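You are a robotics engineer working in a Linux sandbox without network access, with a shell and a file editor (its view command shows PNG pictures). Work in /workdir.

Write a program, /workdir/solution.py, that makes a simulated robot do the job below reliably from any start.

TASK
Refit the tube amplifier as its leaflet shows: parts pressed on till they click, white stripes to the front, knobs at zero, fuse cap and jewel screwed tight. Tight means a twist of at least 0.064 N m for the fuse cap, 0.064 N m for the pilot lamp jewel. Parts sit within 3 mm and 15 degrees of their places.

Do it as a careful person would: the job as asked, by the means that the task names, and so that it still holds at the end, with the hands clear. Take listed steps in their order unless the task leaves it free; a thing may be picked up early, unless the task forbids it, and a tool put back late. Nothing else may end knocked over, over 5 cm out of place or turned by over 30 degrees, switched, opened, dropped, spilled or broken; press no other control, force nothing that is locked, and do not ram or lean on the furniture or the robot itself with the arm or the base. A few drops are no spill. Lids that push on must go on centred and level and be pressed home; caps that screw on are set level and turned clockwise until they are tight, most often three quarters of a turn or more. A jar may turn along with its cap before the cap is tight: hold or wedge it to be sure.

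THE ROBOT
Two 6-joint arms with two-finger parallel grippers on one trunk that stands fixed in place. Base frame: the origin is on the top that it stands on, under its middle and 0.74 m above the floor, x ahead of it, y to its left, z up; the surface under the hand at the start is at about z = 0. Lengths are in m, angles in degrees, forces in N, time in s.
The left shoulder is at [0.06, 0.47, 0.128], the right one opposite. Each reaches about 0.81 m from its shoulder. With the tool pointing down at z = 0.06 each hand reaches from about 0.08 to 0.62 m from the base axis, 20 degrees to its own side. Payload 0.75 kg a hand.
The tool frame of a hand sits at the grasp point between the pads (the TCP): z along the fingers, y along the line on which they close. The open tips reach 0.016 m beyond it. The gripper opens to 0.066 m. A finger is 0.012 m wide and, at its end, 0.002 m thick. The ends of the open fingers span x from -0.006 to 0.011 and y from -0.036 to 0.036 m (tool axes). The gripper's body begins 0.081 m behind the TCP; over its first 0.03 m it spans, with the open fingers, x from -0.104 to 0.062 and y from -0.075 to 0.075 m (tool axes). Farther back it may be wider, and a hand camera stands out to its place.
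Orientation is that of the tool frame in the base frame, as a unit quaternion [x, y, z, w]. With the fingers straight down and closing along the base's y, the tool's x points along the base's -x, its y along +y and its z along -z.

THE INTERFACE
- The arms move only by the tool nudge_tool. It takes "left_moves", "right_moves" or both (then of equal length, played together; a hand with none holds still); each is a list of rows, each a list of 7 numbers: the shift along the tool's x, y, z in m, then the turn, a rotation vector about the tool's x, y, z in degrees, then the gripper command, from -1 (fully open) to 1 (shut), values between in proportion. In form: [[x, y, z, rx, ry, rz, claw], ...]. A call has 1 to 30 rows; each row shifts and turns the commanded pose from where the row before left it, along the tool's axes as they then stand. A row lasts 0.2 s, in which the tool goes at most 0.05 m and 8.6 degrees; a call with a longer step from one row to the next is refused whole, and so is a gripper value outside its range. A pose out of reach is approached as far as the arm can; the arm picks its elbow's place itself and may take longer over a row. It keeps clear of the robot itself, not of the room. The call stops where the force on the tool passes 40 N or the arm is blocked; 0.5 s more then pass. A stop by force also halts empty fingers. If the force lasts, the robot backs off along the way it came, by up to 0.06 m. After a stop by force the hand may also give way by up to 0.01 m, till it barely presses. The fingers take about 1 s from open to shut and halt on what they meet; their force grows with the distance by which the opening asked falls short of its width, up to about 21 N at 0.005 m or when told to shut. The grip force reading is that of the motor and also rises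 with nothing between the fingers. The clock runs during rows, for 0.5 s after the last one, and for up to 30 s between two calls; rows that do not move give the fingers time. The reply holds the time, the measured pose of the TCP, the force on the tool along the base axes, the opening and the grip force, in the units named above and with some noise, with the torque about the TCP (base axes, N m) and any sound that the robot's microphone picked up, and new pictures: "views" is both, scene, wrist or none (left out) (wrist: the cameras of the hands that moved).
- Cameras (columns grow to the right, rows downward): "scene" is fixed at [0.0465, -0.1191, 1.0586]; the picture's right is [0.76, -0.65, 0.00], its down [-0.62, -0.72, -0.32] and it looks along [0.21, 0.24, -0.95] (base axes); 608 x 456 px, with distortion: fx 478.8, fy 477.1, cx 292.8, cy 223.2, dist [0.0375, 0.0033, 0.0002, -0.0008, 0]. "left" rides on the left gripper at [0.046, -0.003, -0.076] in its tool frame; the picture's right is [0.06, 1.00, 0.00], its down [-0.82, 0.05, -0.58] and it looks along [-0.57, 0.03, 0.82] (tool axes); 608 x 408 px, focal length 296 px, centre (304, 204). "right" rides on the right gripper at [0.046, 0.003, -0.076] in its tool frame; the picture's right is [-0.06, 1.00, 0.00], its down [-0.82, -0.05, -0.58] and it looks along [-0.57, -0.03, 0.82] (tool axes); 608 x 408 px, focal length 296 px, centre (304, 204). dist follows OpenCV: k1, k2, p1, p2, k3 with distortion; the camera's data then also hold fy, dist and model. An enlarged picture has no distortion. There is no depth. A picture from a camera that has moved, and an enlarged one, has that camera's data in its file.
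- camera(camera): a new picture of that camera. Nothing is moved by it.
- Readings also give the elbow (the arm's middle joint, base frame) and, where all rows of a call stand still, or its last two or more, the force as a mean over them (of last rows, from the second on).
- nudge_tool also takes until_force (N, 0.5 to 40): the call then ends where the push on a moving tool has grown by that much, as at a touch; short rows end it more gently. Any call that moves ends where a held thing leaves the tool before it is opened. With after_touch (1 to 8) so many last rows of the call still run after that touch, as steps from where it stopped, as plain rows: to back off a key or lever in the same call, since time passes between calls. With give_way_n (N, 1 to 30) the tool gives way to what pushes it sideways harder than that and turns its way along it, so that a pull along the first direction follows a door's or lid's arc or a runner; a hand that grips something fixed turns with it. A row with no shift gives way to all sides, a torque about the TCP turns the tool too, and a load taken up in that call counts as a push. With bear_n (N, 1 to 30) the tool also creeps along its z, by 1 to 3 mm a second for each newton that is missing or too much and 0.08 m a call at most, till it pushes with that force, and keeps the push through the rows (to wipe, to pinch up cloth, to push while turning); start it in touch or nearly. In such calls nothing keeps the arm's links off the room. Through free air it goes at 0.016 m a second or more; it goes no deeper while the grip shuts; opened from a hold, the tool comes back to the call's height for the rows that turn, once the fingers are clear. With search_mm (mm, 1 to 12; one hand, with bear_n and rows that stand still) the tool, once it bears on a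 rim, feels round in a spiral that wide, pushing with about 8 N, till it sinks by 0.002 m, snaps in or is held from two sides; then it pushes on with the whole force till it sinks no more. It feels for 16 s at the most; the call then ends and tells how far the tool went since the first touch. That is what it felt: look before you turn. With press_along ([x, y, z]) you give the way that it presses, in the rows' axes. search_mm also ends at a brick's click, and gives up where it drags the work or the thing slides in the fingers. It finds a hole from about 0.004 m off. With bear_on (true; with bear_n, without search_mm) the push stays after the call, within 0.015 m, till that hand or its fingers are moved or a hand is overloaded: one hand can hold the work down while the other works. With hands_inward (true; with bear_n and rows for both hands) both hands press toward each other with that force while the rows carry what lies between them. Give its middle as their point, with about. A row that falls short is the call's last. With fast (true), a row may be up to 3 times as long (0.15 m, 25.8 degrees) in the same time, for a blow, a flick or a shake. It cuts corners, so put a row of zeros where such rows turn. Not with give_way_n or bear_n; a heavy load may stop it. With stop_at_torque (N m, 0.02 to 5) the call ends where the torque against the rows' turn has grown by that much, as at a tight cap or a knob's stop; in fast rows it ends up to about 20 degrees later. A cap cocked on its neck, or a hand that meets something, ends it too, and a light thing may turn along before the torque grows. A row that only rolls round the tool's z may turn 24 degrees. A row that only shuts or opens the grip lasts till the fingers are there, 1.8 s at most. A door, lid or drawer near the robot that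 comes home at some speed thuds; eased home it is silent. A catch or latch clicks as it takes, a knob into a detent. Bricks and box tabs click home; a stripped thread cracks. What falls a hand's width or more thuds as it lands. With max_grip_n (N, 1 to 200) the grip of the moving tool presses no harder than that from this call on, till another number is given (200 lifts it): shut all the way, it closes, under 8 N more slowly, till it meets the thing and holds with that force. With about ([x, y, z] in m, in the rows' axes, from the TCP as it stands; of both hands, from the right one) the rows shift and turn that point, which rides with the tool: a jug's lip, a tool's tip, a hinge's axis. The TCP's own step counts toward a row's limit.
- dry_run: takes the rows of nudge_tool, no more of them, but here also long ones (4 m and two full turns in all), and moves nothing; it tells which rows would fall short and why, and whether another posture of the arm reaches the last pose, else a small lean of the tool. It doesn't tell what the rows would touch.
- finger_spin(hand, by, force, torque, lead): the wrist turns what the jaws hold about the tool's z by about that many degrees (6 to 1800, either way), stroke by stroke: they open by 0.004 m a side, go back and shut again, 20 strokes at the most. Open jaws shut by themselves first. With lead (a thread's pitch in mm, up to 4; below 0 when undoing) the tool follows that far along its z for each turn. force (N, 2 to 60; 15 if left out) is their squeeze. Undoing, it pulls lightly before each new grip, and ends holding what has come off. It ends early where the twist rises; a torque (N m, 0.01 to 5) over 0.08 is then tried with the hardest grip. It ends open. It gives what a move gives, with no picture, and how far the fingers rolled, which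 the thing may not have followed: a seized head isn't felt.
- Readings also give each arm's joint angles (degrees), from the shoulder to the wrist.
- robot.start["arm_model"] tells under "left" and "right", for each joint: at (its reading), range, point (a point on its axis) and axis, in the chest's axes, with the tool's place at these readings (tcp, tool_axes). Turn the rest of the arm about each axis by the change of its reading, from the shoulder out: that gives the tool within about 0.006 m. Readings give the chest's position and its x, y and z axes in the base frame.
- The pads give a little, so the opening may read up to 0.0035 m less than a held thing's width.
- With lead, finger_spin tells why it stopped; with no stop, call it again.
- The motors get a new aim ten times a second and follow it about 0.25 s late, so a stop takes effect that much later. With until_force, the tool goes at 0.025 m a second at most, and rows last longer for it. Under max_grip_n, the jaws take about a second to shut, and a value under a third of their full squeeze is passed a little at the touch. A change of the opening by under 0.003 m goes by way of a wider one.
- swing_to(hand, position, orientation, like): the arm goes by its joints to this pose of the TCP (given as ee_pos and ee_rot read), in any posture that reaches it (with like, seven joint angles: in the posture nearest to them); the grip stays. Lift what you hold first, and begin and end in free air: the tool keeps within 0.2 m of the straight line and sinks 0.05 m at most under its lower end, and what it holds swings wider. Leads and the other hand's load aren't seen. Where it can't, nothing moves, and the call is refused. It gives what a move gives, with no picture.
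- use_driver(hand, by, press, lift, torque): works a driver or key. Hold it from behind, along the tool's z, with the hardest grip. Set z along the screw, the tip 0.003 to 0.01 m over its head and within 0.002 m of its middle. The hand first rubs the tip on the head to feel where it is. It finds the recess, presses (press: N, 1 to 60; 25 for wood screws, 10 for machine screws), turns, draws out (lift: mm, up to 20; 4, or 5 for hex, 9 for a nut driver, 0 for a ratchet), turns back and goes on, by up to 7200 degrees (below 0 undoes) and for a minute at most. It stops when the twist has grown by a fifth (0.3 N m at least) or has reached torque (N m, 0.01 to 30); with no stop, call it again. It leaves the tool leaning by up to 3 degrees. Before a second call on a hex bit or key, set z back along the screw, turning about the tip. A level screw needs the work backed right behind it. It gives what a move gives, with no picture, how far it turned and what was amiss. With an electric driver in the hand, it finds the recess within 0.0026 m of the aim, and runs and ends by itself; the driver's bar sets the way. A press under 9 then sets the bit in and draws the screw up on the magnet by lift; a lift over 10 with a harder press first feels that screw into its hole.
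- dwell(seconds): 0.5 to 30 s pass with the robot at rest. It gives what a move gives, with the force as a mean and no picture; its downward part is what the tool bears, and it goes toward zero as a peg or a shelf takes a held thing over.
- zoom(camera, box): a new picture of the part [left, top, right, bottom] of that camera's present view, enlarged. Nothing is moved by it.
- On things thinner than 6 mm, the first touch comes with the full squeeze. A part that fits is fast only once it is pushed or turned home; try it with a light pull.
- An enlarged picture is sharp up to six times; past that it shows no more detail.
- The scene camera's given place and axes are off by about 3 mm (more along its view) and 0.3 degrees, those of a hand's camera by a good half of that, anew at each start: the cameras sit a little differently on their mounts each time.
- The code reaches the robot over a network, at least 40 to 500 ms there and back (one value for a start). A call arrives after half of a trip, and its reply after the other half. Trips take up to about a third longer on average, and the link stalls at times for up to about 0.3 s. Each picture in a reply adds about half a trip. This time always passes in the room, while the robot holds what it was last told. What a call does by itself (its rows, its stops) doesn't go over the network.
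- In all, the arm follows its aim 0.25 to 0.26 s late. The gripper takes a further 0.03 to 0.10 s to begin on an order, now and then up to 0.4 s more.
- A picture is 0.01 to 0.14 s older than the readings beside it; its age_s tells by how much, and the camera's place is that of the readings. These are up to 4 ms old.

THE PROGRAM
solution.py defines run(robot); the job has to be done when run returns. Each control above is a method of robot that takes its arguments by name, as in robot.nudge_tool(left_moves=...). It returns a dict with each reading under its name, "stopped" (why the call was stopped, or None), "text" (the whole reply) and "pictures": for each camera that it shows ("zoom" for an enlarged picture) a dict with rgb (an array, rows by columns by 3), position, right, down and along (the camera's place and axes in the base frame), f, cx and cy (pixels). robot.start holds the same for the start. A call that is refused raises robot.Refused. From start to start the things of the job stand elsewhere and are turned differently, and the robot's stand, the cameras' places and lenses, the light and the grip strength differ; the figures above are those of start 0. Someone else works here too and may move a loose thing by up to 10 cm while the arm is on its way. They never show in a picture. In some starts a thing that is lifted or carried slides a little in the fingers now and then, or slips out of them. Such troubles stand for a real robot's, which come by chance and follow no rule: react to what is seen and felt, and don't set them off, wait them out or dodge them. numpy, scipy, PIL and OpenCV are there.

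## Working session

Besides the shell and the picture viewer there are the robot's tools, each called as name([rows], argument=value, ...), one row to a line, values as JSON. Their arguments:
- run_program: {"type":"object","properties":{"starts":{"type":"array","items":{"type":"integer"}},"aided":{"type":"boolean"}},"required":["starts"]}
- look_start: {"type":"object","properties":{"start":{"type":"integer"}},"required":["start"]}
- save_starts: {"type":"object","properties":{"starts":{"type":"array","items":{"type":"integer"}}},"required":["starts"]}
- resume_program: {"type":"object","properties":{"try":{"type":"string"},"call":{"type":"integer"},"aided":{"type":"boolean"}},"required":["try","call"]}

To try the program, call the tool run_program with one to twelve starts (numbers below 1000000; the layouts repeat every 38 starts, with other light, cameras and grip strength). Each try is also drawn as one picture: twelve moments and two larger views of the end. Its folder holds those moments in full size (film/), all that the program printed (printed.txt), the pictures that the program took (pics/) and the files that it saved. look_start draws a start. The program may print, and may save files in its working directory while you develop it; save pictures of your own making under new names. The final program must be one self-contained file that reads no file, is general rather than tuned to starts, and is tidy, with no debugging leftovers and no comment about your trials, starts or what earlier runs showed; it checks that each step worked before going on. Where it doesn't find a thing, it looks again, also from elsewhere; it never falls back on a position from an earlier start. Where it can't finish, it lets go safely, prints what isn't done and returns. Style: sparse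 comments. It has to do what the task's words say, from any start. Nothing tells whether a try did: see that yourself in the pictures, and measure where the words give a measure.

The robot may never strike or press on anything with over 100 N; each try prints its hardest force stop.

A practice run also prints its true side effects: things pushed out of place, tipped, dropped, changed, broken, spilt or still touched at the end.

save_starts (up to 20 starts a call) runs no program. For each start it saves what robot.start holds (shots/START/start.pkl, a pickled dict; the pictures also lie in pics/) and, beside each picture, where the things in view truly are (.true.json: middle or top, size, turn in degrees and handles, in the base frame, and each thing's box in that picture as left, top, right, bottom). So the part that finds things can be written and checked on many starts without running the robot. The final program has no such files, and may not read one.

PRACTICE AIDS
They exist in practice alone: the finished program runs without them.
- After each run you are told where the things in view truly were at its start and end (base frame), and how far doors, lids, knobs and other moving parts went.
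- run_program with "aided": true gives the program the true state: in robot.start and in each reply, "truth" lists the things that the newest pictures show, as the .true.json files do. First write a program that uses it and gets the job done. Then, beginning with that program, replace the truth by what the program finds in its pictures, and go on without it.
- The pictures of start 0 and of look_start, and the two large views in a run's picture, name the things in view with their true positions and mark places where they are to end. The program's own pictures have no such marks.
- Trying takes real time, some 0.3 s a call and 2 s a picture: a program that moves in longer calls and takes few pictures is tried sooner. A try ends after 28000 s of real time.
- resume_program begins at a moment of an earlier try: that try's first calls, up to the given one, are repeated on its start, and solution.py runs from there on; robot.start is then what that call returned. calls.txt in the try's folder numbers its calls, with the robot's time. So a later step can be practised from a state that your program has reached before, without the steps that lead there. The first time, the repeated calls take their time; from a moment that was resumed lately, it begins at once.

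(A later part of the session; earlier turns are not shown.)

run_program(starts=[211,212,213,214,215,216,217,218,220,221,222,223])

```text
start 211: the program ran to its end; ended at 1497 s after 872 calls; force stops 0; side effects: none; picture: runs/033_start211/film.png
truly, at the start (base frame, m): cartridge fuse middle [0.325, 0.227, 0.02], turned 90.0 degrees; power tube middle [0.487, 0.333, 0.057], turned -70.0 degrees; power tube middle [0.433, 0.227, 0.057], turned -125.0 degrees; rectifier tube middle [0.487, 0.227, 0.052], turned -40.0 degrees; filter capacitor middle [0.188, 0.148, 0.038], turned -152.0 degrees; filter capacitor middle [0.149, 0.275, 0.038], turned -138.0 degrees; preamp tube middle [0.433, 0.28, 0.042], turned -90.0 degrees; tube shield middle [0.504, -0.259, 0.032], turned -155.0 degrees; preamp tube middle [0.379, 0.333, 0.042], turned -50.0 degrees; tube shield middle [0.502, 0.119, 0.032], turned -69.0 degrees; preamp tube middle [0.379, 0.227, 0.042], turned -10.0 degrees; tube shield middle [0.503, 0.019, 0.032], turned 136.0 degrees; amplifier knob middle [0.16, -0.125, 0.01], turned -119.0 degrees; amplifier knob middle [0.234, -0.235, 0.01], turned -39.0 degrees; amplifier knob middle [0.323, -0.187, 0.01], turned 6.0 degrees; amplifier knob middle [0.209, -0.15, 0.01], turned -143.0 degrees
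truly, at the end (base frame, m): power tube middle [0.397, 0.067, 0.108], turned -89.0 degrees; power tube middle [0.397, 0.127, 0.108], turned -87.0 degrees; rectifier tube middle [0.397, 0.007, 0.103], turned -91.0 degrees; filter capacitor middle [0.329, -0.101, 0.095], turned -90.0 degrees; filter capacitor middle [0.329, -0.043, 0.095], turned -89.0 degrees; tube shield middle [0.331, 0.127, 0.089], turned -5.0 degrees; tube shield middle [0.331, 0.017, 0.089], turned -68.0 degrees; tube shield middle [0.331, 0.072, 0.089], turned 121.0 degrees; amplifier knob middle [0.275, 0.14, 0.068], turned -90.0 degrees; amplifier knob middle [0.275, 0.058, 0.068], turned -90.0 degrees; amplifier knob middle [0.275, 0.017, 0.068], turned -91.0 degrees; amplifier knob middle [0.275, 0.099, 0.068], turned -90.0 degrees; amplifier knob middle [0.275, -0.024, 0.068], turned -90.0 degrees; fuse cap middle [0.273, -0.11, 0.081], turned -121.0 degrees; pilot lamp jewel middle [0.273, -0.068, 0.074], turned -27.0 degrees; service case middle [0.321, -0.46, 0.017], turned -90.0 degrees

start 212: the program ran to its end; ended at 2239 s after 1040 calls; force stops 0; side effects: none; picture: runs/033_start212/film.png
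truly, at the start (base frame, m): cartridge fuse middle [0.287, 0.219, 0.02], turned 91.0 degrees; power tube middle [0.447, 0.328, 0.057], turned -69.0 degrees; power tube middle [0.395, 0.221, 0.057], turned -124.0 degrees; rectifier tube middle [0.449, 0.222, 0.052], turned -39.0 degrees; filter capacitor middle [0.116, 0.154, 0.038], turned -169.0 degrees; filter capacitor middle [0.154, 0.223, 0.038], turned -29.0 degrees; preamp tube middle [0.394, 0.274, 0.042], turned -89.0 degrees; tube shield middle [0.499, -0.092, 0.032], turned -76.0 degrees; preamp tube middle [0.339, 0.326, 0.042], turned -49.0 degrees; tube shield middle [0.487, -0.002, 0.032], turned 72.0 degrees; preamp tube middle [0.341, 0.22, 0.042], turned -9.0 degrees; tube shield middle [0.636, -0.168, 0.032], turned 40.0 degrees; amplifier knob middle [0.21, -0.071, 0.01], turned -120.0 degrees; amplifier knob middle [0.151, -0.163, 0.01], turned -42.0 degrees; amplifier knob middle [0.271, -0.167, 0.01], turned -15.0 degrees; amplifier knob middle [0.437, -0.261, 0.01], turned -86.0 degrees
truly, at the end (base frame, m): power tube middle [0.397, 0.067, 0.108], turned -89.0 degrees; power tube middle [0.397, 0.127, 0.108], turned -89.0 degrees; rectifier tube middle [0.397, 0.007, 0.103], turned -90.0 degrees; filter capacitor middle [0.329, -0.101, 0.095], turned -90.0 degrees; filter capacitor middle [0.329, -0.043, 0.095], turned -90.0 degrees; tube shield middle [0.331, 0.017, 0.089], turned 18.0 degrees; tube shield middle [0.331, 0.072, 0.089], turned 160.0 degrees; tube shield middle [0.331, 0.127, 0.089], turned 20.0 degrees; amplifier knob middle [0.275, 0.14, 0.068], turned -90.0 degrees; amplifier knob middle [0.275, 0.099, 0.068], turned -90.0 degrees; amplifier knob middle [0.275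, -0.024, 0.068], turned -90.0 degrees; amplifier knob middle [0.275, 0.058, 0.068], turned -91.0 degrees; amplifier knob middle [0.275, 0.017, 0.068], turned -89.0 degrees; fuse cap middle [0.273, -0.11, 0.081], turned 143.0 degrees; pilot lamp jewel middle [0.273, -0.068, 0.074], turned -135.0 degrees; service case middle [0.321, -0.46, 0.017], turned -90.0 degrees
not done: a part that came loose has not clicked home again

start 213: the program ran to its end; ended at 1558 s after 953 calls; force stops 0; side effects: none; picture: runs/033_start213/film.png
truly, at the start (base frame, m): cartridge fuse middle [0.3, 0.234, 0.02], turned 93.0 degrees; power tube middle [0.456, 0.349, 0.057], turned -67.0 degrees; power tube middle [0.408, 0.24, 0.057], turned -122.0 degrees; rectifier tube middle [0.462, 0.243, 0.052], turned -37.0 degrees; filter capacitor middle [0.483, 0.064, 0.038], turned 60.0 degrees; filter capacitor middle [0.306, 0.446, 0.038], turned -73.0 degrees; preamp tube middle [0.405, 0.293, 0.042], turned -87.0 degrees; tube shield middle [0.438, -0.25, 0.032], turned -35.0 degrees; preamp tube middle [0.348, 0.343, 0.042], turned -47.0 degrees; tube shield middle [0.505, -0.193, 0.032], turned -13.0 degrees; preamp tube middle [0.354, 0.237, 0.042], turned -7.0 degrees; tube shield middle [0.498, -0.104, 0.032], turned -5.0 degrees; amplifier knob middle [0.149, -0.13, 0.01], turned 91.0 degrees; amplifier knob middle [0.233, -0.258, 0.01], turned -51.0 degrees; amplifier knob middle [0.211, -0.112, 0.01], turned -31.0 degrees; amplifier knob middle [0.248, -0.193, 0.01], turned -106.0 degrees
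truly, at the end (base frame, m): power tube middle [0.397, 0.067, 0.108], turned -90.0 degrees; power tube middle [0.397, 0.127, 0.108], turned -89.0 degrees; rectifier tube middle [0.397, 0.007, 0.103], turned -91.0 degrees; filter capacitor middle [0.329, -0.043, 0.095], turned -88.0 degrees; filter capacitor middle [0.329, -0.101, 0.095], turned -90.0 degrees; tube shield middle [0.331, 0.072, 0.089], turned -22.0 degrees; tube shield middle [0.331, 0.017, 0.089], turned 18.0 degrees; preamp tube middle [0.331, 0.127, 0.086], turned -70.0 degrees; tube shield middle [0.331, 0.127, 0.089], turned -40.0 degrees; amplifier knob middle [0.275, 0.099, 0.068], turned -91.0 degrees; amplifier knob middle [0.275, -0.024, 0.068], turned -90.0 degrees; amplifier knob middle [0.275, 0.14, 0.068], turned -90.0 degrees; amplifier knob middle [0.275, 0.058, 0.068], turned -90.0 degrees; amplifier knob middle [0.275, 0.017, 0.068], turned -90.0 degrees; fuse cap middle [0.273, -0.11, 0.081], turned 158.0 degrees; pilot lamp jewel middle [0.273, -0.068, 0.074], turned 71.0 degrees

start 214: the program ran to its end; ended at 2528 s after 1539 calls; force stops 0; side effects: none; picture: runs/033_start214/film.png
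truly, at the start (base frame, m): cartridge fuse middle [0.302, 0.219, 0.02], turned 73.0 degrees; power tube middle [0.488, 0.272, 0.057], turned -87.0 degrees; power tube middle [0.405, 0.187, 0.057], turned -142.0 degrees; rectifier tube middle [0.457, 0.171, 0.052], turned -57.0 degrees; filter capacitor middle [0.131, 0.129, 0.038], turned -50.0 degrees; filter capacitor middle [0.091, 0.23, 0.038], turned 106.0 degrees; preamp tube middle [0.421, 0.237, 0.042], turned -107.0 degrees; tube shield middle [0.496, -0.188, 0.032], turned -68.0 degrees; preamp tube middle [0.385, 0.304, 0.042], turned -67.0 degrees; tube shield middle [0.444, -0.307, 0.032], turned -93.0 degrees; preamp tube middle [0.354, 0.203, 0.042], turned -27.0 degrees; tube shield middle [0.499, -0.268, 0.032], turned 19.0 degrees; amplifier knob middle [0.21, -0.25, 0.01], turned -129.0 degrees; amplifier knob middle [0.157, -0.218, 0.01], turned 145.0 degrees; amplifier knob middle [0.294, -0.221, 0.01], turned -41.0 degrees; amplifier knob middle [0.215, -0.296, 0.01], turned -116.0 degrees
truly, at the end (base frame, m): power tube middle [0.397, 0.017, 0.108], turned -90.0 degrees; power tube middle [0.397, 0.077, 0.108], turned -83.0 degrees; rectifier tube middle [0.397, -0.043, 0.103], turned -92.0 degrees; filter capacitor middle [0.329, -0.151, 0.095], turned -90.0 degrees; filter capacitor middle [0.329, -0.093, 0.095], turned -91.0 degrees; tube shield middle [0.331, 0.022, 0.089], turned -130.0 degrees; tube shield middle [0.331, 0.077, 0.089], turned 4.0 degrees; tube shield middle [0.331, -0.033, 0.089], turned 140.0 degrees; amplifier knob middle [0.275, 0.008, 0.068], turned -90.0 degrees; amplifier knob middle [0.275, 0.09, 0.068], turned -90.0 degrees; amplifier knob middle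 [0.275, -0.033, 0.068], turned -90.0 degrees; amplifier knob middle [0.275, -0.074, 0.068], turned -90.0 degrees; amplifier knob middle [0.275, 0.049, 0.068], turned -94.0 degrees; fuse cap middle [0.273, -0.16, 0.081], turned -145.0 degrees; pilot lamp jewel middle [0.273, -0.118, 0.074], turned -44.0 degrees; service case middle [0.321, -0.51, 0.017], turned -90.0 degrees

start 215: the program ran to its end; ended at 1706 s after 1019 calls; force stops 0; side effects: none; picture: runs/033_start215/film.png
truly, at the start (base frame, m): cartridge fuse middle [0.291, 0.275, 0.02], turned 76.0 degrees; power tube middle [0.473, 0.338, 0.057], turned -84.0 degrees; power tube middle [0.395, 0.248, 0.057], turned -139.0 degrees; rectifier tube middle [0.448, 0.235, 0.052], turned -54.0 degrees; filter capacitor middle [0.489, 0.004, 0.038], turned 136.0 degrees; filter capacitor middle [0.104, 0.06, 0.038], turned -9.0 degrees; preamp tube middle [0.408, 0.3, 0.042], turned -104.0 degrees; tube shield middle [0.548, -0.137, 0.032], turned 63.0 degrees; preamp tube middle [0.369, 0.364, 0.042], turned -64.0 degrees; tube shield middle [0.491, 0.17, 0.032], turned 172.0 degrees; preamp tube middle [0.343, 0.262, 0.042], turned -24.0 degrees; tube shield middle [0.2, -0.205, 0.032], turned 136.0 degrees; amplifier knob middle [0.198, -0.145, 0.01], turned 167.0 degrees; amplifier knob middle [0.282, -0.226, 0.01], turned -79.0 degrees; amplifier knob middle [0.269, -0.179, 0.01], turned -14.0 degrees; amplifier knob middle [0.34, -0.241, 0.01], turned -137.0 degrees
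truly, at the end (base frame, m): power tube middle [0.397, 0.067, 0.108], turned -90.0 degrees; power tube middle [0.397, 0.127, 0.108], turned -89.0 degrees; rectifier tube middle [0.397, 0.007, 0.103], turned -91.0 degrees; filter capacitor middle [0.329, -0.043, 0.095], turned -89.0 degrees; filter capacitor middle [0.329, -0.101, 0.095], turned -90.0 degrees; tube shield middle [0.331, 0.127, 0.089], turned 22.0 degrees; tube shield middle [0.331, 0.017, 0.089], turned 139.0 degrees; tube shield middle [0.331, 0.072, 0.089], turned 159.0 degrees; amplifier knob middle [0.275, 0.017, 0.068], turned -90.0 degrees; amplifier knob middle [0.275, 0.14, 0.068], turned -90.0 degrees; amplifier knob middle [0.275, 0.099, 0.068], turned -90.0 degrees; amplifier knob middle [0.275, 0.058, 0.068], turned -90.0 degrees; amplifier knob middle [0.275, -0.024, 0.068], turned -92.0 degrees; fuse cap middle [0.273, -0.11, 0.081], turned 44.0 degrees; pilot lamp jewel middle [0.273, -0.068, 0.074], turned 96.0 degrees; service case middle [0.321, -0.46, 0.017], turned -90.0 degrees

start 216: the program ran to its end; ended at 1694 s after 984 calls; force stops 0; side effects: none; picture: runs/033_start216/film.png
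truly, at the start (base frame, m): power tube middle [0.372, 0.365, 0.057], turned -74.0 degrees; power tube middle [0.31, 0.263, 0.057], turned -129.0 degrees; rectifier tube middle [0.364, 0.259, 0.052], turned -44.0 degrees; filter capacitor middle [0.485, -0.056, 0.038], turned -54.0 degrees; filter capacitor middle [0.512, 0.124, 0.038], turned -162.0 degrees; preamp tube middle [0.314, 0.316, 0.042], turned -94.0 degrees; tube shield middle [0.165, -0.038, 0.032], turned 79.0 degrees; preamp tube middle [0.264, 0.373, 0.042], turned -54.0 degrees; tube shield middle [0.552, -0.165, 0.032], turned -166.0 degrees; preamp tube middle [0.256, 0.267, 0.042], turned -14.0 degrees; tube shield middle [0.498, -0.207, 0.032], turned 42.0 degrees; amplifier knob middle [0.186, -0.093, 0.01], turned 50.0 degrees; amplifier knob middle [0.166, -0.175, 0.01], turned -87.0 degrees; amplifier knob middle [0.276, -0.193, 0.01], turned -14.0 degrees; amplifier knob middle [0.25, -0.273, 0.01], turned -101.0 degrees; amplifier knob middle [0.389, -0.177, 0.01], turned 172.0 degrees
truly, at the end (base frame, m): power tube middle [0.397, 0.067, 0.108], turned -90.0 degrees; power tube middle [0.397, 0.127, 0.108], turned -89.0 degrees; rectifier tube middle [0.397, 0.007, 0.103], turned -91.0 degrees; filter capacitor middle [0.329, -0.101, 0.095], turned -88.0 degrees; filter capacitor middle [0.329, -0.043, 0.095], turned -89.0 degrees; tube shield middle [0.331, 0.017, 0.089], turned 94.0 degrees; tube shield middle [0.331, 0.127, 0.089], turned -129.0 degrees; tube shield middle [0.331, 0.072, 0.089], turned 125.0 degrees; amplifier knob middle [0.275, 0.14, 0.068], turned -91.0 degrees; amplifier knob middle [0.275, 0.099, 0.068], turned -90.0 degrees; amplifier knob middle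 [0.275, 0.058, 0.068], turned -90.0 degrees; amplifier knob middle [0.275, -0.024, 0.068], turned -91.0 degrees; amplifier knob middle [0.275, 0.017, 0.068], turned -91.0 degrees; fuse cap middle [0.273, -0.11, 0.081], turned 152.0 degrees; pilot lamp jewel middle [0.273, -0.068, 0.074], turned 90.0 degrees; service case middle [0.321, -0.46, 0.017], turned -90.0 degrees

start 217: the program ran to its end; ended at 1643 s after 943 calls; force stops 0; side effects: none; picture: runs/033_start217/film.png
truly, at the start (base frame, m): cartridge fuse middle [0.282, 0.283, 0.02], turned 89.0 degrees; power tube middle [0.446, 0.386, 0.057], turned -71.0 degrees; power tube middle [0.39, 0.281, 0.057], turned -126.0 degrees; rectifier tube middle [0.444, 0.28, 0.052], turned -41.0 degrees; filter capacitor middle [0.18, 0.202, 0.038], turned -161.0 degrees; filter capacitor middle [0.453, 0.493, 0.038], turned 66.0 degrees; preamp tube middle [0.391, 0.334, 0.042], turned -91.0 degrees; tube shield middle [0.463, -0.225, 0.032], turned -117.0 degrees; preamp tube middle [0.338, 0.388, 0.042], turned -51.0 degrees; tube shield middle [0.504, -0.126, 0.032], turned -137.0 degrees; preamp tube middle [0.336, 0.282, 0.042], turned -11.0 degrees; tube shield middle [0.493, 0.032, 0.032], turned -150.0 degrees; amplifier knob middle [0.189, -0.004, 0.01], turned -150.0 degrees; amplifier knob middle [0.177, -0.206, 0.01], turned -160.0 degrees; amplifier knob middle [0.272, -0.123, 0.01], turned -45.0 degrees; amplifier knob middle [0.204, -0.075, 0.01], turned -90.0 degrees
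truly, at the end (base frame, m): power tube middle [0.397, 0.117, 0.108], turned -90.0 degrees; power tube middle [0.397, 0.177, 0.108], turned -87.0 degrees; rectifier tube middle [0.397, 0.057, 0.103], turned -91.0 degrees; filter capacitor middle [0.329, 0.007, 0.095], turned -89.0 degrees; filter capacitor middle [0.329, -0.051, 0.095], turned -91.0 degrees; tube shield middle [0.331, 0.122, 0.089], turned -116.0 degrees; tube shield middle [0.331, 0.177, 0.089], turned -152.0 degrees; tube shield middle [0.331, 0.067, 0.089], turned -129.0 degrees; amplifier knob middle [0.275, 0.19, 0.068], turned -89.0 degrees; amplifier knob middle [0.275, 0.108, 0.068], turned -90.0 degrees; amplifier knob middle [0.275, 0.067, 0.068], turned -90.0 degrees; amplifier knob middle [0.275, 0.149, 0.068], turned -90.0 degrees; amplifier knob middle [0.275, 0.026, 0.068], turned -90.0 degrees; fuse cap middle [0.273, -0.06, 0.081], turned 81.0 degrees; pilot lamp jewel middle [0.273, -0.018, 0.074], turned -170.0 degrees; service case middle [0.321, -0.41, 0.017], turned -90.0 degrees

start 218: the program ran to its end; ended at 1500 s after 932 calls; force stops 0; side effects: none; picture: runs/033_start218/film.png
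truly, at the start (base frame, m): cartridge fuse middle [0.307, 0.215, 0.02], turned 88.0 degrees; power tube middle [0.473, 0.315, 0.057], turned -72.0 degrees; power tube middle [0.415, 0.211, 0.057], turned -127.0 degrees; rectifier tube middle [0.469, 0.209, 0.052], turned -42.0 degrees; filter capacitor middle [0.181, 0.205, 0.038], turned -160.0 degrees; filter capacitor middle [0.216, 0.367, 0.038], turned 117.0 degrees; preamp tube middle [0.417, 0.264, 0.042], turned -92.0 degrees; tube shield middle [0.532, -0.2, 0.032], turned 137.0 degrees; preamp tube middle [0.365, 0.319, 0.042], turned -52.0 degrees; tube shield middle [0.484, 0.039, 0.032], turned -104.0 degrees; preamp tube middle [0.361, 0.213, 0.042], turned -12.0 degrees; tube shield middle [0.522, -0.264, 0.032], turned -64.0 degrees; amplifier knob middle [0.235, -0.166, 0.01], turned -2.0 degrees; amplifier knob middle [0.248, -0.233, 0.01], turned 95.0 degrees; amplifier knob middle [0.279, -0.189, 0.01], turned -56.0 degrees; amplifier knob middle [0.255, -0.275, 0.01], turned -92.0 degrees
truly, at the end (base frame, m): power tube middle [0.397, 0.067, 0.108], turned -90.0 degrees; power tube middle [0.397, 0.127, 0.108], turned -89.0 degrees; rectifier tube middle [0.397, 0.007, 0.103], turned -92.0 degrees; filter capacitor middle [0.329, -0.043, 0.095], turned -89.0 degrees; filter capacitor middle [0.329, -0.101, 0.095], turned -89.0 degrees; tube shield middle [0.331, 0.017, 0.089], turned 100.0 degrees; preamp tube middle [0.331, 0.017, 0.086], turned -70.0 degrees; tube shield middle [0.331, 0.127, 0.089], turned -40.0 degrees; tube shield middle [0.331, 0.072, 0.089], turned 92.0 degrees; amplifier knob middle [0.275, 0.017, 0.068], turned -91.0 degrees; amplifier knob middle [0.275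, 0.14, 0.068], turned -90.0 degrees; amplifier knob middle [0.275, 0.058, 0.068], turned -90.0 degrees; amplifier knob middle [0.275, -0.024, 0.068], turned -90.0 degrees; amplifier knob middle [0.275, 0.099, 0.068], turned -90.0 degrees; fuse cap middle [0.273, -0.11, 0.081], turned -45.0 degrees; pilot lamp jewel middle [0.273, -0.068, 0.074], turned -90.0 degrees

start 220: the program ran to its end; ended at 1538 s after 884 calls; force stops 0; side effects: none; picture: runs/033_start220/film.png
truly, at the start (base frame, m): cartridge fuse middle [0.311, 0.201, 0.02], turned 93.0 degrees; power tube middle [0.467, 0.317, 0.057], turned -67.0 degrees; power tube middle [0.419, 0.208, 0.057], turned -122.0 degrees; rectifier tube middle [0.473, 0.211, 0.052], turned -37.0 degrees; filter capacitor middle [0.498, 0.015, 0.038], turned 107.0 degrees; filter capacitor middle [0.184, 0.344, 0.038], turned 103.0 degrees; preamp tube middle [0.416, 0.26, 0.042], turned -87.0 degrees; tube shield middle [0.109, -0.286, 0.032], turned -127.0 degrees; preamp tube middle [0.359, 0.31, 0.042], turned -47.0 degrees; tube shield middle [0.195, -0.174, 0.032], turned 134.0 degrees; preamp tube middle [0.365, 0.204, 0.042], turned -7.0 degrees; tube shield middle [0.5, -0.052, 0.032], turned 115.0 degrees; amplifier knob middle [0.256, -0.252, 0.01], turned -94.0 degrees; amplifier knob middle [0.21, -0.291, 0.01], turned -47.0 degrees; amplifier knob middle [0.311, -0.216, 0.01], turned 88.0 degrees; amplifier knob middle [0.34, -0.289, 0.01], turned 39.0 degrees
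truly, at the end (base frame, m): cartridge fuse middle [0.273, -0.16, 0.073], turned -151.0 degrees; power tube middle [0.397, 0.017, 0.108], turned -90.0 degrees; power tube middle [0.397, 0.077, 0.108], turned -89.0 degrees; rectifier tube middle [0.397, -0.043, 0.103], turned -91.0 degrees; filter capacitor middle [0.329, -0.093, 0.095], turned -88.0 degrees; filter capacitor middle [0.329, -0.151, 0.095], turned -90.0 degrees; tube shield middle [0.331, -0.033, 0.089], turned -22.0 degrees; tube shield middle [0.331, 0.022, 0.089], turned 146.0 degrees; tube shield middle [0.331, 0.077, 0.089], turned 1.0 degrees; amplifier knob middle [0.275, 0.09, 0.068], turned -90.0 degrees; amplifier knob middle [0.275, 0.008, 0.068], turned -90.0 degrees; amplifier knob middle [0.275, -0.074, 0.068], turned -90.0 degrees; amplifier knob middle [0.275, -0.033, 0.068], turned -89.0 degrees; amplifier knob middle [0.275, 0.049, 0.068], turned -90.0 degrees; pilot bulb middle [0.273, -0.118, 0.069], turned 30.0 degrees; fuse cap middle [0.273, -0.16, 0.081], turned -29.0 degrees

start 221: the program ran to its end; ended at 2218 s after 1389 calls; force stops 0; side effects: none; picture: runs/033_start221/film.png
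truly, at the start (base frame, m): power tube middle [0.405, 0.402, 0.057], turned -52.0 degrees; power tube middle [0.386, 0.284, 0.057], turned -107.0 degrees; rectifier tube middle [0.437, 0.3, 0.052], turned -22.0 degrees; filter capacitor middle [0.492, 0.006, 0.038], turned -69.0 degrees; filter capacitor middle [0.561, 0.338, 0.038], turned 151.0 degrees; preamp tube middle [0.37, 0.335, 0.042], turned -72.0 degrees; tube shield middle [0.101, -0.11, 0.032], turned 145.0 degrees; preamp tube middle [0.302, 0.369, 0.042], turned -32.0 degrees; tube shield middle [0.479, -0.057, 0.032], turned 153.0 degrees; preamp tube middle [0.334, 0.268, 0.042], turned 8.0 degrees; tube shield middle [0.434, -0.251, 0.032], turned -42.0 degrees; amplifier knob middle [0.152, -0.112, 0.01], turned -158.0 degrees; amplifier knob middle [0.159, -0.157, 0.01], turned -47.0 degrees; amplifier knob middle [0.321, -0.182, 0.01], turned -48.0 degrees; amplifier knob middle [0.227, -0.195, 0.01], turned -103.0 degrees; amplifier knob middle [0.37, -0.211, 0.01], turned -83.0 degrees
truly, at the end (base frame, m): power tube middle [0.397, 0.067, 0.108], turned -90.0 degrees; power tube middle [0.397, 0.127, 0.108], turned -90.0 degrees; rectifier tube middle [0.397, 0.007, 0.103], turned -93.0 degrees; filter capacitor middle [0.329, -0.043, 0.095], turned -88.0 degrees; filter capacitor middle [0.329, -0.101, 0.095], turned -90.0 degrees; tube shield middle [0.331, 0.017, 0.089], turned -122.0 degrees; tube shield middle [0.331, 0.127, 0.089], turned 53.0 degrees; tube shield middle [0.331, 0.072, 0.089], turned 47.0 degrees; amplifier knob middle [0.275, 0.14, 0.068], turned -89.0 degrees; amplifier knob middle [0.275, 0.058, 0.068], turned -90.0 degrees; amplifier knob middle [0.275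, -0.024, 0.068], turned -90.0 degrees; amplifier knob middle [0.275, 0.017, 0.068], turned -90.0 degrees; amplifier knob middle [0.275, 0.099, 0.068], turned -89.0 degrees; fuse cap middle [0.273, -0.11, 0.081], turned -30.0 degrees; pilot lamp jewel middle [0.273, -0.068, 0.074], turned 156.0 degrees; service case middle [0.321, -0.46, 0.017], turned -90.0 degrees

start 222: the program ran to its end; ended at 1811 s after 1019 calls; force stops 0; side effects: none; picture: runs/033_start222/film.png
truly, at the start (base frame, m): cartridge fuse middle [0.281, 0.229, 0.02], turned 87.0 degrees; power tube middle [0.448, 0.327, 0.057], turned -73.0 degrees; power tube middle [0.389, 0.224, 0.057], turned -128.0 degrees; rectifier tube middle [0.443, 0.221, 0.052], turned -43.0 degrees; filter capacitor middle [0.15, 0.193, 0.038], turned -59.0 degrees; filter capacitor middle [0.498, 0.037, 0.038], turned -162.0 degrees; preamp tube middle [0.392, 0.277, 0.042], turned -93.0 degrees; tube shield middle [0.471, -0.274, 0.032], turned -75.0 degrees; preamp tube middle [0.34, 0.333, 0.042], turned -53.0 degrees; tube shield middle [0.474, -0.135, 0.032], turned -137.0 degrees; preamp tube middle [0.335, 0.227, 0.042], turned -13.0 degrees; tube shield middle [0.485, -0.043, 0.032], turned -162.0 degrees; amplifier knob middle [0.25, -0.17, 0.01], turned -102.0 degrees; amplifier knob middle [0.284, -0.254, 0.01], turned -54.0 degrees; amplifier knob middle [0.34, -0.177, 0.01], turned -51.0 degrees; amplifier knob middle [0.332, -0.253, 0.01], turned -157.0 degrees
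truly, at the end (base frame, m): power tube middle [0.397, 0.067, 0.108], turned -90.0 degrees; power tube middle [0.397, 0.127, 0.108], turned -88.0 degrees; rectifier tube middle [0.397, 0.007, 0.103], turned -91.0 degrees; filter capacitor middle [0.329, -0.101, 0.095], turned -91.0 degrees; filter capacitor middle [0.329, -0.043, 0.095], turned -90.0 degrees; tube shield middle [0.331, 0.072, 0.089], turned -63.0 degrees; tube shield middle [0.331, 0.017, 0.089], turned 120.0 degrees; tube shield middle [0.331, 0.127, 0.089], turned 88.0 degrees; amplifier knob middle [0.275, 0.14, 0.068], turned -90.0 degrees; amplifier knob middle [0.275, -0.024, 0.068], turned -90.0 degrees; amplifier knob middle [0.275, 0.099, 0.068], turned -90.0 degrees; amplifier knob middle [0.275, 0.017, 0.068], turned -90.0 degrees; amplifier knob middle [0.275, 0.058, 0.068], turned -89.0 degrees; fuse cap middle [0.273, -0.11, 0.081], turned 149.0 degrees; pilot lamp jewel middle [0.273, -0.068, 0.074], turned 30.0 degrees; service case middle [0.321, -0.46, 0.017], turned -90.0 degrees

start 223: the program ran to its end; ended at 2453 s after 1448 calls; force stops 0; side effects: none; picture: runs/033_start223/film.png
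truly, at the start (base frame, m): cartridge fuse middle [0.312, 0.214, 0.02], turned 89.0 degrees; power tube middle [0.476, 0.316, 0.057], turned -71.0 degrees; power tube middle [0.42, 0.211, 0.057], turned -126.0 degrees; rectifier tube middle [0.474, 0.21, 0.052], turned -41.0 degrees; filter capacitor middle [0.13, 0.324, 0.038], turned -166.0 degrees; filter capacitor middle [0.296, 0.438, 0.038], turned -134.0 degrees; preamp tube middle [0.421, 0.264, 0.042], turned -91.0 degrees; tube shield middle [0.182, -0.304, 0.032], turned -149.0 degrees; preamp tube middle [0.368, 0.319, 0.042], turned -51.0 degrees; tube shield middle [0.481, 0.032, 0.032], turned -42.0 degrees; preamp tube middle [0.366, 0.213, 0.042], turned -11.0 degrees; tube shield middle [0.56, -0.132, 0.032], turned -70.0 degrees; amplifier knob middle [0.16, -0.156, 0.01], turned -126.0 degrees; amplifier knob middle [0.253, -0.273, 0.01], turned -48.0 degrees; amplifier knob middle [0.247, -0.181, 0.01], turned -16.0 degrees; amplifier knob middle [0.397, -0.214, 0.01], turned -118.0 degrees
truly, at the end (base frame, m): power tube middle [0.397, 0.067, 0.108], turned -90.0 degrees; power tube middle [0.397, 0.127, 0.108], turned -86.0 degrees; rectifier tube middle [0.397, 0.007, 0.103], turned -91.0 degrees; filter capacitor middle [-0.038, 0.182, 0.017], turned -133.0 degrees; filter capacitor middle [0.329, -0.101, 0.095], turned -90.0 degrees; tube shield middle [0.331, 0.017, 0.089], turned -98.0 degrees; tube shield middle [0.331, 0.127, 0.089], turned 27.0 degrees; tube shield middle [0.331, 0.072, 0.089], turned 23.0 degrees; amplifier knob middle [0.275, 0.14, 0.068], turned -90.0 degrees; amplifier knob middle [0.275, -0.024, 0.068], turned -90.0 degrees; amplifier knob middle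 [0.275, 0.058, 0.068], turned -89.0 degrees; amplifier knob middle [0.275, 0.099, 0.068], turned -90.0 degrees; amplifier knob middle [0.275, 0.017, 0.068], turned -77.0 degrees; fuse cap middle [0.273, -0.11, 0.081], turned -77.0 degrees; pilot lamp jewel middle [0.273, -0.068, 0.074], turned -51.0 degrees; service case middle [0.321, -0.46, 0.017], turned -90.0 degrees
not done: capacitor 2: no capacitor is seen
not done: knob 4: something is in the way
```

```bash
cd /workdir && python tools/sum.py -w300 runs/033_start212 runs/033_start214 runs/033_start223 runs/033_start221
```

```text
# 033_start212 t 2230 plain 19 | -a part that came loose has not clicked home again 
    ?bul.68>.72 SURVEY[][]
   capacitor0 r c5.5 p16: <tr0/21> ex.59
   capacitor1 l c1.6 p8: ex.61 1.5 1.5 4.1 P10:-0.7!
   shield0 r c4.9 p-8: ex.71 <pop> s0.8 P10:-2.0! <NOTE mend shield 0 0.0> s1.0 P15:-1.7 <NOTE mend rectifier 0 11.8> s0.8 P15:-0.8 <NOTE mend capacitor 1 18.9> s1.6 P15:-1.9 <NOTE mend shield 0 0.0> s0.8 P15:-1.8 <NOTE mend power 0 33.8> s-1.3 P5:-0.4 <pop> P15:-0.9! <NOTE mend power 1 21.3> s-0.0 P15
   fuse0 l c6.6 p-16: ex.66 5.2 s4.7
   jewel0 r c12.1 p0: ex.55 roll-9+6 2.1 tight1157/1.3
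   cap0 r c7.7 p0: ex.40 roll-9+25 4.4 tight1109/6.9
   knob4 r c2.6 p-8: ex.75 1.5 1.4 1.4 5.6 P0:-1.0!
# 033_start214 t 2520 plain 16 | 
    ?bul.36>.81 SURVEY[][]
   power1 l c0.9 p0: ex.58 [-1° -0.6 14.9 .55] 5.1 P10:-0.9!
   shield1 r c4.9 p-8: ex.89 s7.3 [2° -0.2 12.0 .65] s1.7 P15:-0.6!
   jewel0 r c12.1 p0: ex.70 roll0+6 2.5 tight1150/23.6
   cap0 r c9.4 p0: ex.47 roll-8+25 3.8 tight1071/8.6
   knob1 r c2.6 p8: ex.76 0.8 [4° 1.1 -0.4 .41] 0.4 0.9 0.6 0.3 4.8 P5:-1.2!
   knob2 r c2.9 p0: ex.78 1.2 0.0 1.8 5.8 P0:-0.8!
   knob3 r c3.5 p-8: ex.79 -0.1 1.1 -0.2 -0.1 -0.3 0.7 0.8 -0.0 [-4° -0.8 -0.4 .83] -0.5 -0.5 0.9 -0.5 -0.4 -0.6 <the knob does not go in> s4.9 SURVEY[][]
   knob4 r c3.7 p-8: ex.84 <the held thing left the tool; the comm t> <the held thing left the tool; the comman> SURVEY[][]
   knob4 r c3.7 p-8: ex.81 [-11° 0.2 1.5 .36] 2.4 P10:8.1 [-0° 1.1 -3.2 .47] -0.9 -1.6 0.1 -0.6 -0.8 -0.5 -2.3 -0.5 -2.2 -0.5 -0.7 -2.5 -2.6 <the knob does not go in> <something is in the way> [-1° -0.1 0.1 .34] s8.7 SURVEY[][]
   knob4 r c7.7 p-8: ex.78 2.6 P24:-1.9 <pop> [3° 1.0 -1.2 .68] 1.1 <NOTE pointer off by -13>
   knob4 r c20.0 p-8: ex.84 [-1° 1.3 3.3 .73] 1.3 0.0 0.6 0.8 -0.1 1.7 1.2 0.0 4.7 P0:0.5!
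# 033_start223 t 2446 plain 18 | -capacitor 2: no capacitor is seen -knob 4: something is in the way 
    ?bul.59>.75 SURVEY[][]
   capacitor1 l c5.9 p8: ex.55 <the held thing left the tool; the comman> <the held thing left the tool; the comman> ?cap.73>.15 ?cap.63>.22 ?cap.60>.16 ?cap.52>.19 ?cap.44>.31 ?bul.63>.75 SURVEY[capacitor][] <no capacitor is seen> ?cap.77>.15 ?cap.61>.18 ?cap.60>.15 ?cap.47>.25 ?cap.43>.18 ?bul.63>.74
   shield0 r c1.8 p8: ex.80 [-0° 0.7 3.7 .68] s0.8 P15:-0.9!
   bulb0 l c1.0 p-8: ex.79 1.8 0.6 1.8 5.1 P5:-1.3!
   jewel0 r c5.8 p0: ex.61 roll0+25 2.2 tight1132/5.0
   cap0 r c10.7 p0: ex.46 roll-8+25 2.7 tight1103/17.7
   knob3 r c5.3 p8: ex.75 2.9 P20:-7.7! <NOTE pointer off by 13>
   knob3 r c16.8 p0: ex.74 <something is in the way> s3.7 ?cap.79>.16 ?cap.59>.18 ?cap.55>.27 ?cap.34>.22 ?cap.32>.21 SURVEY[capacitor][]
   knob3 r c15.8 p0: ex.76 <something is in the way> s5.3 ?cap.87>.15 ?cap.73>.16 ?cap.63>.23 ?cap.55>.19 ?cap.39>.17 SURVEY[capacitor][]
   knob3 r c16.6 p0: ex.72 <something is in the way> s4.3 ?cap.75>.17 ?cap.61>.18 ?cap.55>.21 ?cap.33>.23 ?cap.32>.25 SURVEY[capacitor][]
   knob3 r c18.0 p0: ex.82 <something is in the way> s4.1
# 033_start221 t 2211 plain 21 | 
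    ?bul.65>.72 SURVEY[][]
   capacitor0 r c0.0 p0: ex.74 [-2° -3.2 0.6 .56] 1.7 1.6 1.5 1.4 [2° 3.5 -0.9 .76] 1.4 2.5 P5:-1.1!
   capacitor1 r c0.7 p0: ex.68 <the held thing left the tool; the comma> <the held thing left the tool; the comman> ?cap.67>.16 ?cap.61>.21 ?cap.61>.58 ?bul.61>.71 SURVEY[][capacitor]
   shield1 r c6.5 p0 stage: ex.87 <the held thing left the tool; the comm> <the held thing left the tool; the comman> ?bul.57>.71 SURVEY[][]
   shield2 r c8.5 p-8 stage: ex.75 <the shield has slipped out> <the held thing left the tool; the comma> <the held thing left the tool; the comman> ?bul.61>.73 SURVEY[][]
   fuse0 l c6.9 p-16: ex.70 1.9 1.8 5.3 s1.1
   jewel0 r c14.6 p0: ex.59 roll1+6 2.1 tight1116/12.7
   cap0 r c12.7 p16 stage: ex.08 <the cap is not where it was seen> SURVEY[][]
   cap0 r c6.6 p0: ex.45 roll-9+22 2.6 tight1103/1.7
   knob0 l c3.6 p8: <tr0/21> ex.73 1.6 1.5 5.4 P5:-0.6! <NOTE pointer off by -29>
   knob0 l c16.4 p0: ex.77 <pop> 1.8 2.1 5.7 P5:-1.1!
   knob4 r c8.7 p16 stage: ex.78 <the held thing left the tool; the comm> <the held thing left the tool; the comman> SURVEY[][]
```

```bash
cd /workdir && python tools/sum.py -w170 runs/033_start21[135678] runs/033_start22[02]
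```

```text
# 033_start211 t 1489 plain 18 | 
    ?bul.67>.62 SURVEY[][]
   capacitor1 l c1.6 p8: ex.63 [0° 2.0 4.3 .58] 2.6 P15:-0.8!
   fuse0 l c6.9 p-16: ex.69 2.6 1.1 [-7° -3.2 -1.4 .68] 1.7 0.7 1.9 2.0 s-1.2
   jewel0 r c12.4 p0: ex.59 roll1+6 2.1 tight1127/8.8
   cap0 r c7.7 p0: ex.43 roll-9+22 4.5 tight1023/2.1
# 033_start213 t 1551 plain 21 | 
    ?bul.61>.73 SURVEY[][]
   shield0 r c4.6 p8: ex.75 s8.2 [0° 3.1 12.9 .62] s1.5 P10:0.4!
   fuse0 l c7.0 p-16: ex.67 1.0 1.8 0.9 2.0 1.1 1.2 -0.1 2.7 s2.8
   jewel0 r c11.8 p0: ex.68 roll1+6 1.3 tight1126/9.6
   cap0 r c6.4 p0: ex.49 roll-9+22 3.9 tight1083/9.1
# 033_start215 t 1699 plain 21 | 
    ?bul.43>.74 SURVEY[][]
   rectifier0 l c0.9 p8: ex.62 1.7 1.7 4.7 P10:-0.5!
   fuse0 l c7.0 p16: ex.57 0.5 1.7 4.6 s3.1
   jewel0 r c11.8 p0: ex.62 roll1+6 2.8 tight1133/3.9
   cap0 r c11.4 p0: ex.42 roll-19+17 [-1° -1.1 0.6 .33] [0° -0.1 0.2 .34] 3.4 tight1052/1.2
   knob2 r c3.5 p0: ex.72 1.4 -0.1 1.4 1.4 1.3 0.7 1.0 0.1 0.7 4.0 P10:-1.7!
# 033_start216 t 1686 plain 18 | 
    ?cap.52>.58 ?bul.53>.71 SURVEY[][]
   capacitor1 l c3.2 p8: ex.61 <tr0/15> 5.9 P10:-0.6!
   bulb0 l c3.0 p-8: ex.77 <tr0/18> 2.4 P0:-0.9!
   jewel0 r c12.2 p0: ex.66 roll1+6 2.2 tight1111/3.0
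   cap0 r c6.0 p0: ex.54 roll-19+22 3.3 tight1058/1.8
   knob3 r c3.7 p8: ex.86 1.9 6.4 P5:-1.2! <pop> <NOTE mend knob 3 0.0> s-1.5 P0:-1.2!
# 033_start217 t 1635 plain 21 | 
    ?bul.64>.71 SURVEY[][]
   jewel0 r c12.2 p0: ex.62 roll1+6 1.9 tight877/42.3? tight1136/22.7
   cap0 r c6.0 p0: ex.50 roll-19+22 2.5 tight1116/1.0
   knob1 l c4.4 p0: ex.75 1.7 [3° 0.7 -0.4 .71] 1.7 5.8 P0:-0.6!
# 033_start218 t 1492 plain 21 | 
    ?bul.50>.73 SURVEY[][]
   jewel0 r c12.1 p0: ex.63 roll2+6 2.1 tight1099/1.3
   cap0 r c15.5 p-8 stage: ex.07 <the cap is not where it was seen> SURVEY[][]
   cap0 r c8.4 p0: ex.42 roll-9+20 3.0 tight1037/4.3
# 033_start220 t 1531 plain 22 | 
    ?bul.51>.76 SURVEY[][]
   jewel0 r c9.1 p0: ex.68 roll1+6 2.3 tight1113/2.5
   cap0 r c7.7 p0: ex.49 roll-9+20 4.2 tight1053/2.1
# 033_start222 t 1802 plain 20 | 
    ?bul.70>.78 SURVEY[][]
   capacitor0 l c9.0 p24: ex.66 1.6 0.3 1.2 1.2 0.3 0.7 -0.8 1.2 0.5 0.2 -0.5 3.0 P15:-0.1!
   fuse0 l c6.8 p-16: ex.67 1.3 0.9 1.9 2.0 s0.5
   jewel0 r c12.6 p0: ex.60 roll1+6 2.1 tight1114/3.3
   cap0 r c6.6 p0: ex.49 roll2+21 3.4 tight1053/1.2
```

```bash
cd /workdir && awk '/===== shield 0/,/===== shield 1/' runs/033_start212/dev.txt | cut -c1-120 | head -48; ls runs/033_start212 | head -80 | tr '\n' ' '
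```

```text
===== shield 0 right cost 4.9 pitch -8 [ 0.5  -0.09  0.  ]   t 722
examine shield [ 0.   -0.07 -0.8  -0.28] score 0.71
grip shield w 27.0 [-0.    0.05  0.08 -0.34  0.26 -3.58]
pnp [-0.27 -1.14  0.36]
refit [ 0.26 -0.85 -0.    1.16 -0.18  0.71] wide 0.63 score 0.62
pnp [-0.01 -1.11  0.12]
refit [ 0.12  0.04  0.    0.05 -0.12  0.  ] wide 0.65 score 0.65
hover [ 0.49  0.06 -0.16 -0.2  -0.05  1.87]
hover [ 0.01 -0.02  0.09  0.28  0.2  -0.12]
hover [-0.03 -0.14  0.06 -0.01  0.04  1.13]
hover [ 0.05 -0.19  0.05  0.02  0.2   1.38]
hover [ 0.01 -0.18  0.04 -0.04  0.11  1.07]
  !! t780  heard: pop
rest [-0.13 -0.1   0.08 -0.29 -0.51 18.54]
tap short 0.8
press 0 0.0 ['pop']
press 5 -0.6 ['pop']
  !! t797  heard: snap
press 10 -2.0 ['pop', 'snap']
done shield loosened 1 t 800 cpu 51
NOTE mend shield 0 0.0
pnp [-0.64  0.89 -0.11]
tap short 1.0
press 0 1.0 []
press 5 -1.2 []
press 10 -1.4 []
press 15 -1.7 []
NOTE mend rectifier 0 11.8
pnp [-0.66 -0.42 -0.42]
tap short 0.8
press 0 0.7 []
press 5 -0.2 []
press 10 -0.5 []
press 15 -0.8 []
NOTE mend capacitor 1 18.9
pnp [ 0.61 -0.13 -0.28]
tap short 1.6
press 0 1.8 []
press 5 0.8 []
press 10 -1.7 []
press 15 -1.9 []
NOTE mend shield 0 0.0
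pnp [-1.01  0.74  0.12]
tap short 0.8
press 0 0.4 []
press 5 -0.2 []
press 10 -1.8 []
press 15 -1.8 []
calls.txt dev.txt film film.png k001_survey.pkl k002_bench.pkl k002_scrut_bulb.pkl k003_ex_power.pkl k004_held_power.pkl k005_held_power.pkl k006_ex_power.pkl k007_held_power.pkl k008_held_power.pkl k009_ex_rectifier.pkl k010_held_rectifier.pkl k011_held_rectifier.pkl k012_held_rectifier.pkl k013_ex_capacitor.pkl k014_ex_capacitor.pkl k015_held_capacitor.pkl k016_held_capacitor.pkl k017_ex_capacitor.pkl k018_held_capacitor.pkl k019_held_capacitor.pkl k020_held_capacitor.pkl k021_held_capacitor.pkl k022_ex_preamp.pkl k023_held_preamp.pkl k024_held_preamp.pkl k025_ex_preamp.pkl k026_held_preamp.pkl k027_held_preamp.pkl k028_ex_preamp.pkl k029_held_preamp.pkl k030_held_preamp.pkl k031_ex_shield.pkl k032_held_shield.pkl k033_held_shield.pkl k034_ex_shield.pkl k035_held_shield.pkl k036_ex_shield.pkl k037_held_shield.pkl k038_held_shield.pkl k039_ex_shield.pkl k040_held_shield.pkl k041_ex_shield.pkl k042_held_shield.pkl k043_held_shield.pkl k044_ex_bulb.pkl k045_held_bulb.pkl k046_held_bulb.pkl k047_ex_fuse.pkl k048_held_fuse.pkl k049_held_fuse.pkl k050_ex_jewel.pkl k051_held_jewel.pkl k052_ex_jewel.pkl k053_held_jewel.pkl k054_held_jewel.pkl k055_ex_cap.pkl k056_held_cap.pkl k057_ex_cap.pkl k058_held_cap.pkl k059_held_cap.pkl k060_ex_knob.pkl k061_held_knob.pkl k062_held_knob.pkl k063_held_knob.pkl k064_ex_knob.pkl k065_held_knob.pkl k066_held_knob.pkl k067_held_knob.pkl k068_ex_knob.pkl k069_held_knob.pkl k070_held_knob.pkl k071_ex_knob.pkl k072_held_knob.pkl k073_held_knob.pkl k074_held_knob.pkl k075_ex_knob.pkl 
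```

```bash
cd /workdir && awk '/===== knob 3/,0' runs/033_start223/dev.txt | grep -v scrutiny | cut -c1-130 | head -48
```

```text
===== knob 3 right cost 5.3 pitch 8 [ 0.48 -0.15  0.  ]   t 1727
examine knob [ 0.37  0.15  1.94 -0.02] score 0.75
grip knob w 20.6 [-0.11 -0.05  0.25  0.49 -0.31 -0.24]
pnp [0.25 1.88 0.48]
refit [-0.67 -0.72 -0.92 -1.24 -0.58 -0.02] wide 0.64 score 0.63
pnp [-0.    2.07  0.42]
refit [ 0.18 -0.14 -0.09 -0.09 -0.06  0.08] wide 0.64 score 0.63
hover [ 0.57  0.19 -0.19  0.39  1.24  1.34]
plunge 0 aim [0. 0.] at [0.94 1.68] depth 2.9
press 0 1.2 []
press 5 -0.9 []
press 10 -1.6 []
press 15 -2.7 []
  !! t1781  heard: snap
press 20 -7.7 ['snap']
rest [-0.05  0.08  0.46 -1.01  0.5  -7.56]
NOTE pointer off by 13
done knob loosened -1 t 1787 cpu 126
===== knob 3 right cost 21.8 pitch 16 [ 0.25 -0.28  0.  ] stage  t 1787
examine knob [-0.51 -2.08  1.15 -0.05] score 0.66
grip knob w 19.6 [ 0.01 -0.06  0.22 -0.    0.07  0.87]
refit [-0.22 -0.89 -0.61 -0.85 -0.7   0.15] wide 0.66 score 0.67
hover [-0.02 -0.09  0.03  0.29  0.33 -0.05]
set down short 5.0
===== knob 3 right cost 16.8 pitch 0 [0.16 0.   0.  ]   t 1824
examine knob [-0.19 -0.76 -0.31  1.49] score 0.74
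grip knob w 19.9 [ 0.15 -0.03 -0.42 -0.01  0.25 -1.43]
pnp [ 0.6   1.25 -0.01]
refit [ 0.24 -0.39  0.32 -0.12 -0.68 -0.03] wide 0.65 score 0.64
pnp [0.55 1.05 0.35]
refit [ 0.11 -0.23  0.07 -0.   -0.04 -0.1 ] wide 0.59 score 0.59
TROUBLE something is in the way
refit [0.07 0.12 0.63 0.04 0.   0.07] wide 0.71 score 0.72
hover [-0.13 -0.24  0.78  0.47 -0.64 -1.55]
set down short 3.7
SURVEY missing ['capacitor'] scores [0.72 0.63] lying [] cpu 149
===== knob 3 right cost 15.8 pitch 0 [ 0.18 -0.15  0.  ]   t 1999
examine knob [-0.06 -0.17  0.72  1.06] score 0.76
grip knob w 19.6 [-0.04  0.15 -0.23  0.24 -0.74 -1.53]
pnp [0.36 0.61 0.37]
refit [ 0.33 -0.82  0.42 -1.27  0.03 -0.25] wide 0.64 score 0.63
pnp [0.04 0.51 0.46]
refit [ 0.06 -0.08  0.09  0.01 -0.01 -0.05] wide 0.66 score 0.65
TROUBLE something is in the way
refit [ 0.11 -0.5   0.08 -0.22 -0.02  0.14] wide 0.57 score 0.58
hover [-0.27 -0.16  0.27 -0.15 -0.32 -1.78]
set down short 5.3
SURVEY missing ['capacitor'] scores [0.72 0.63] lying [] cpu 169
```

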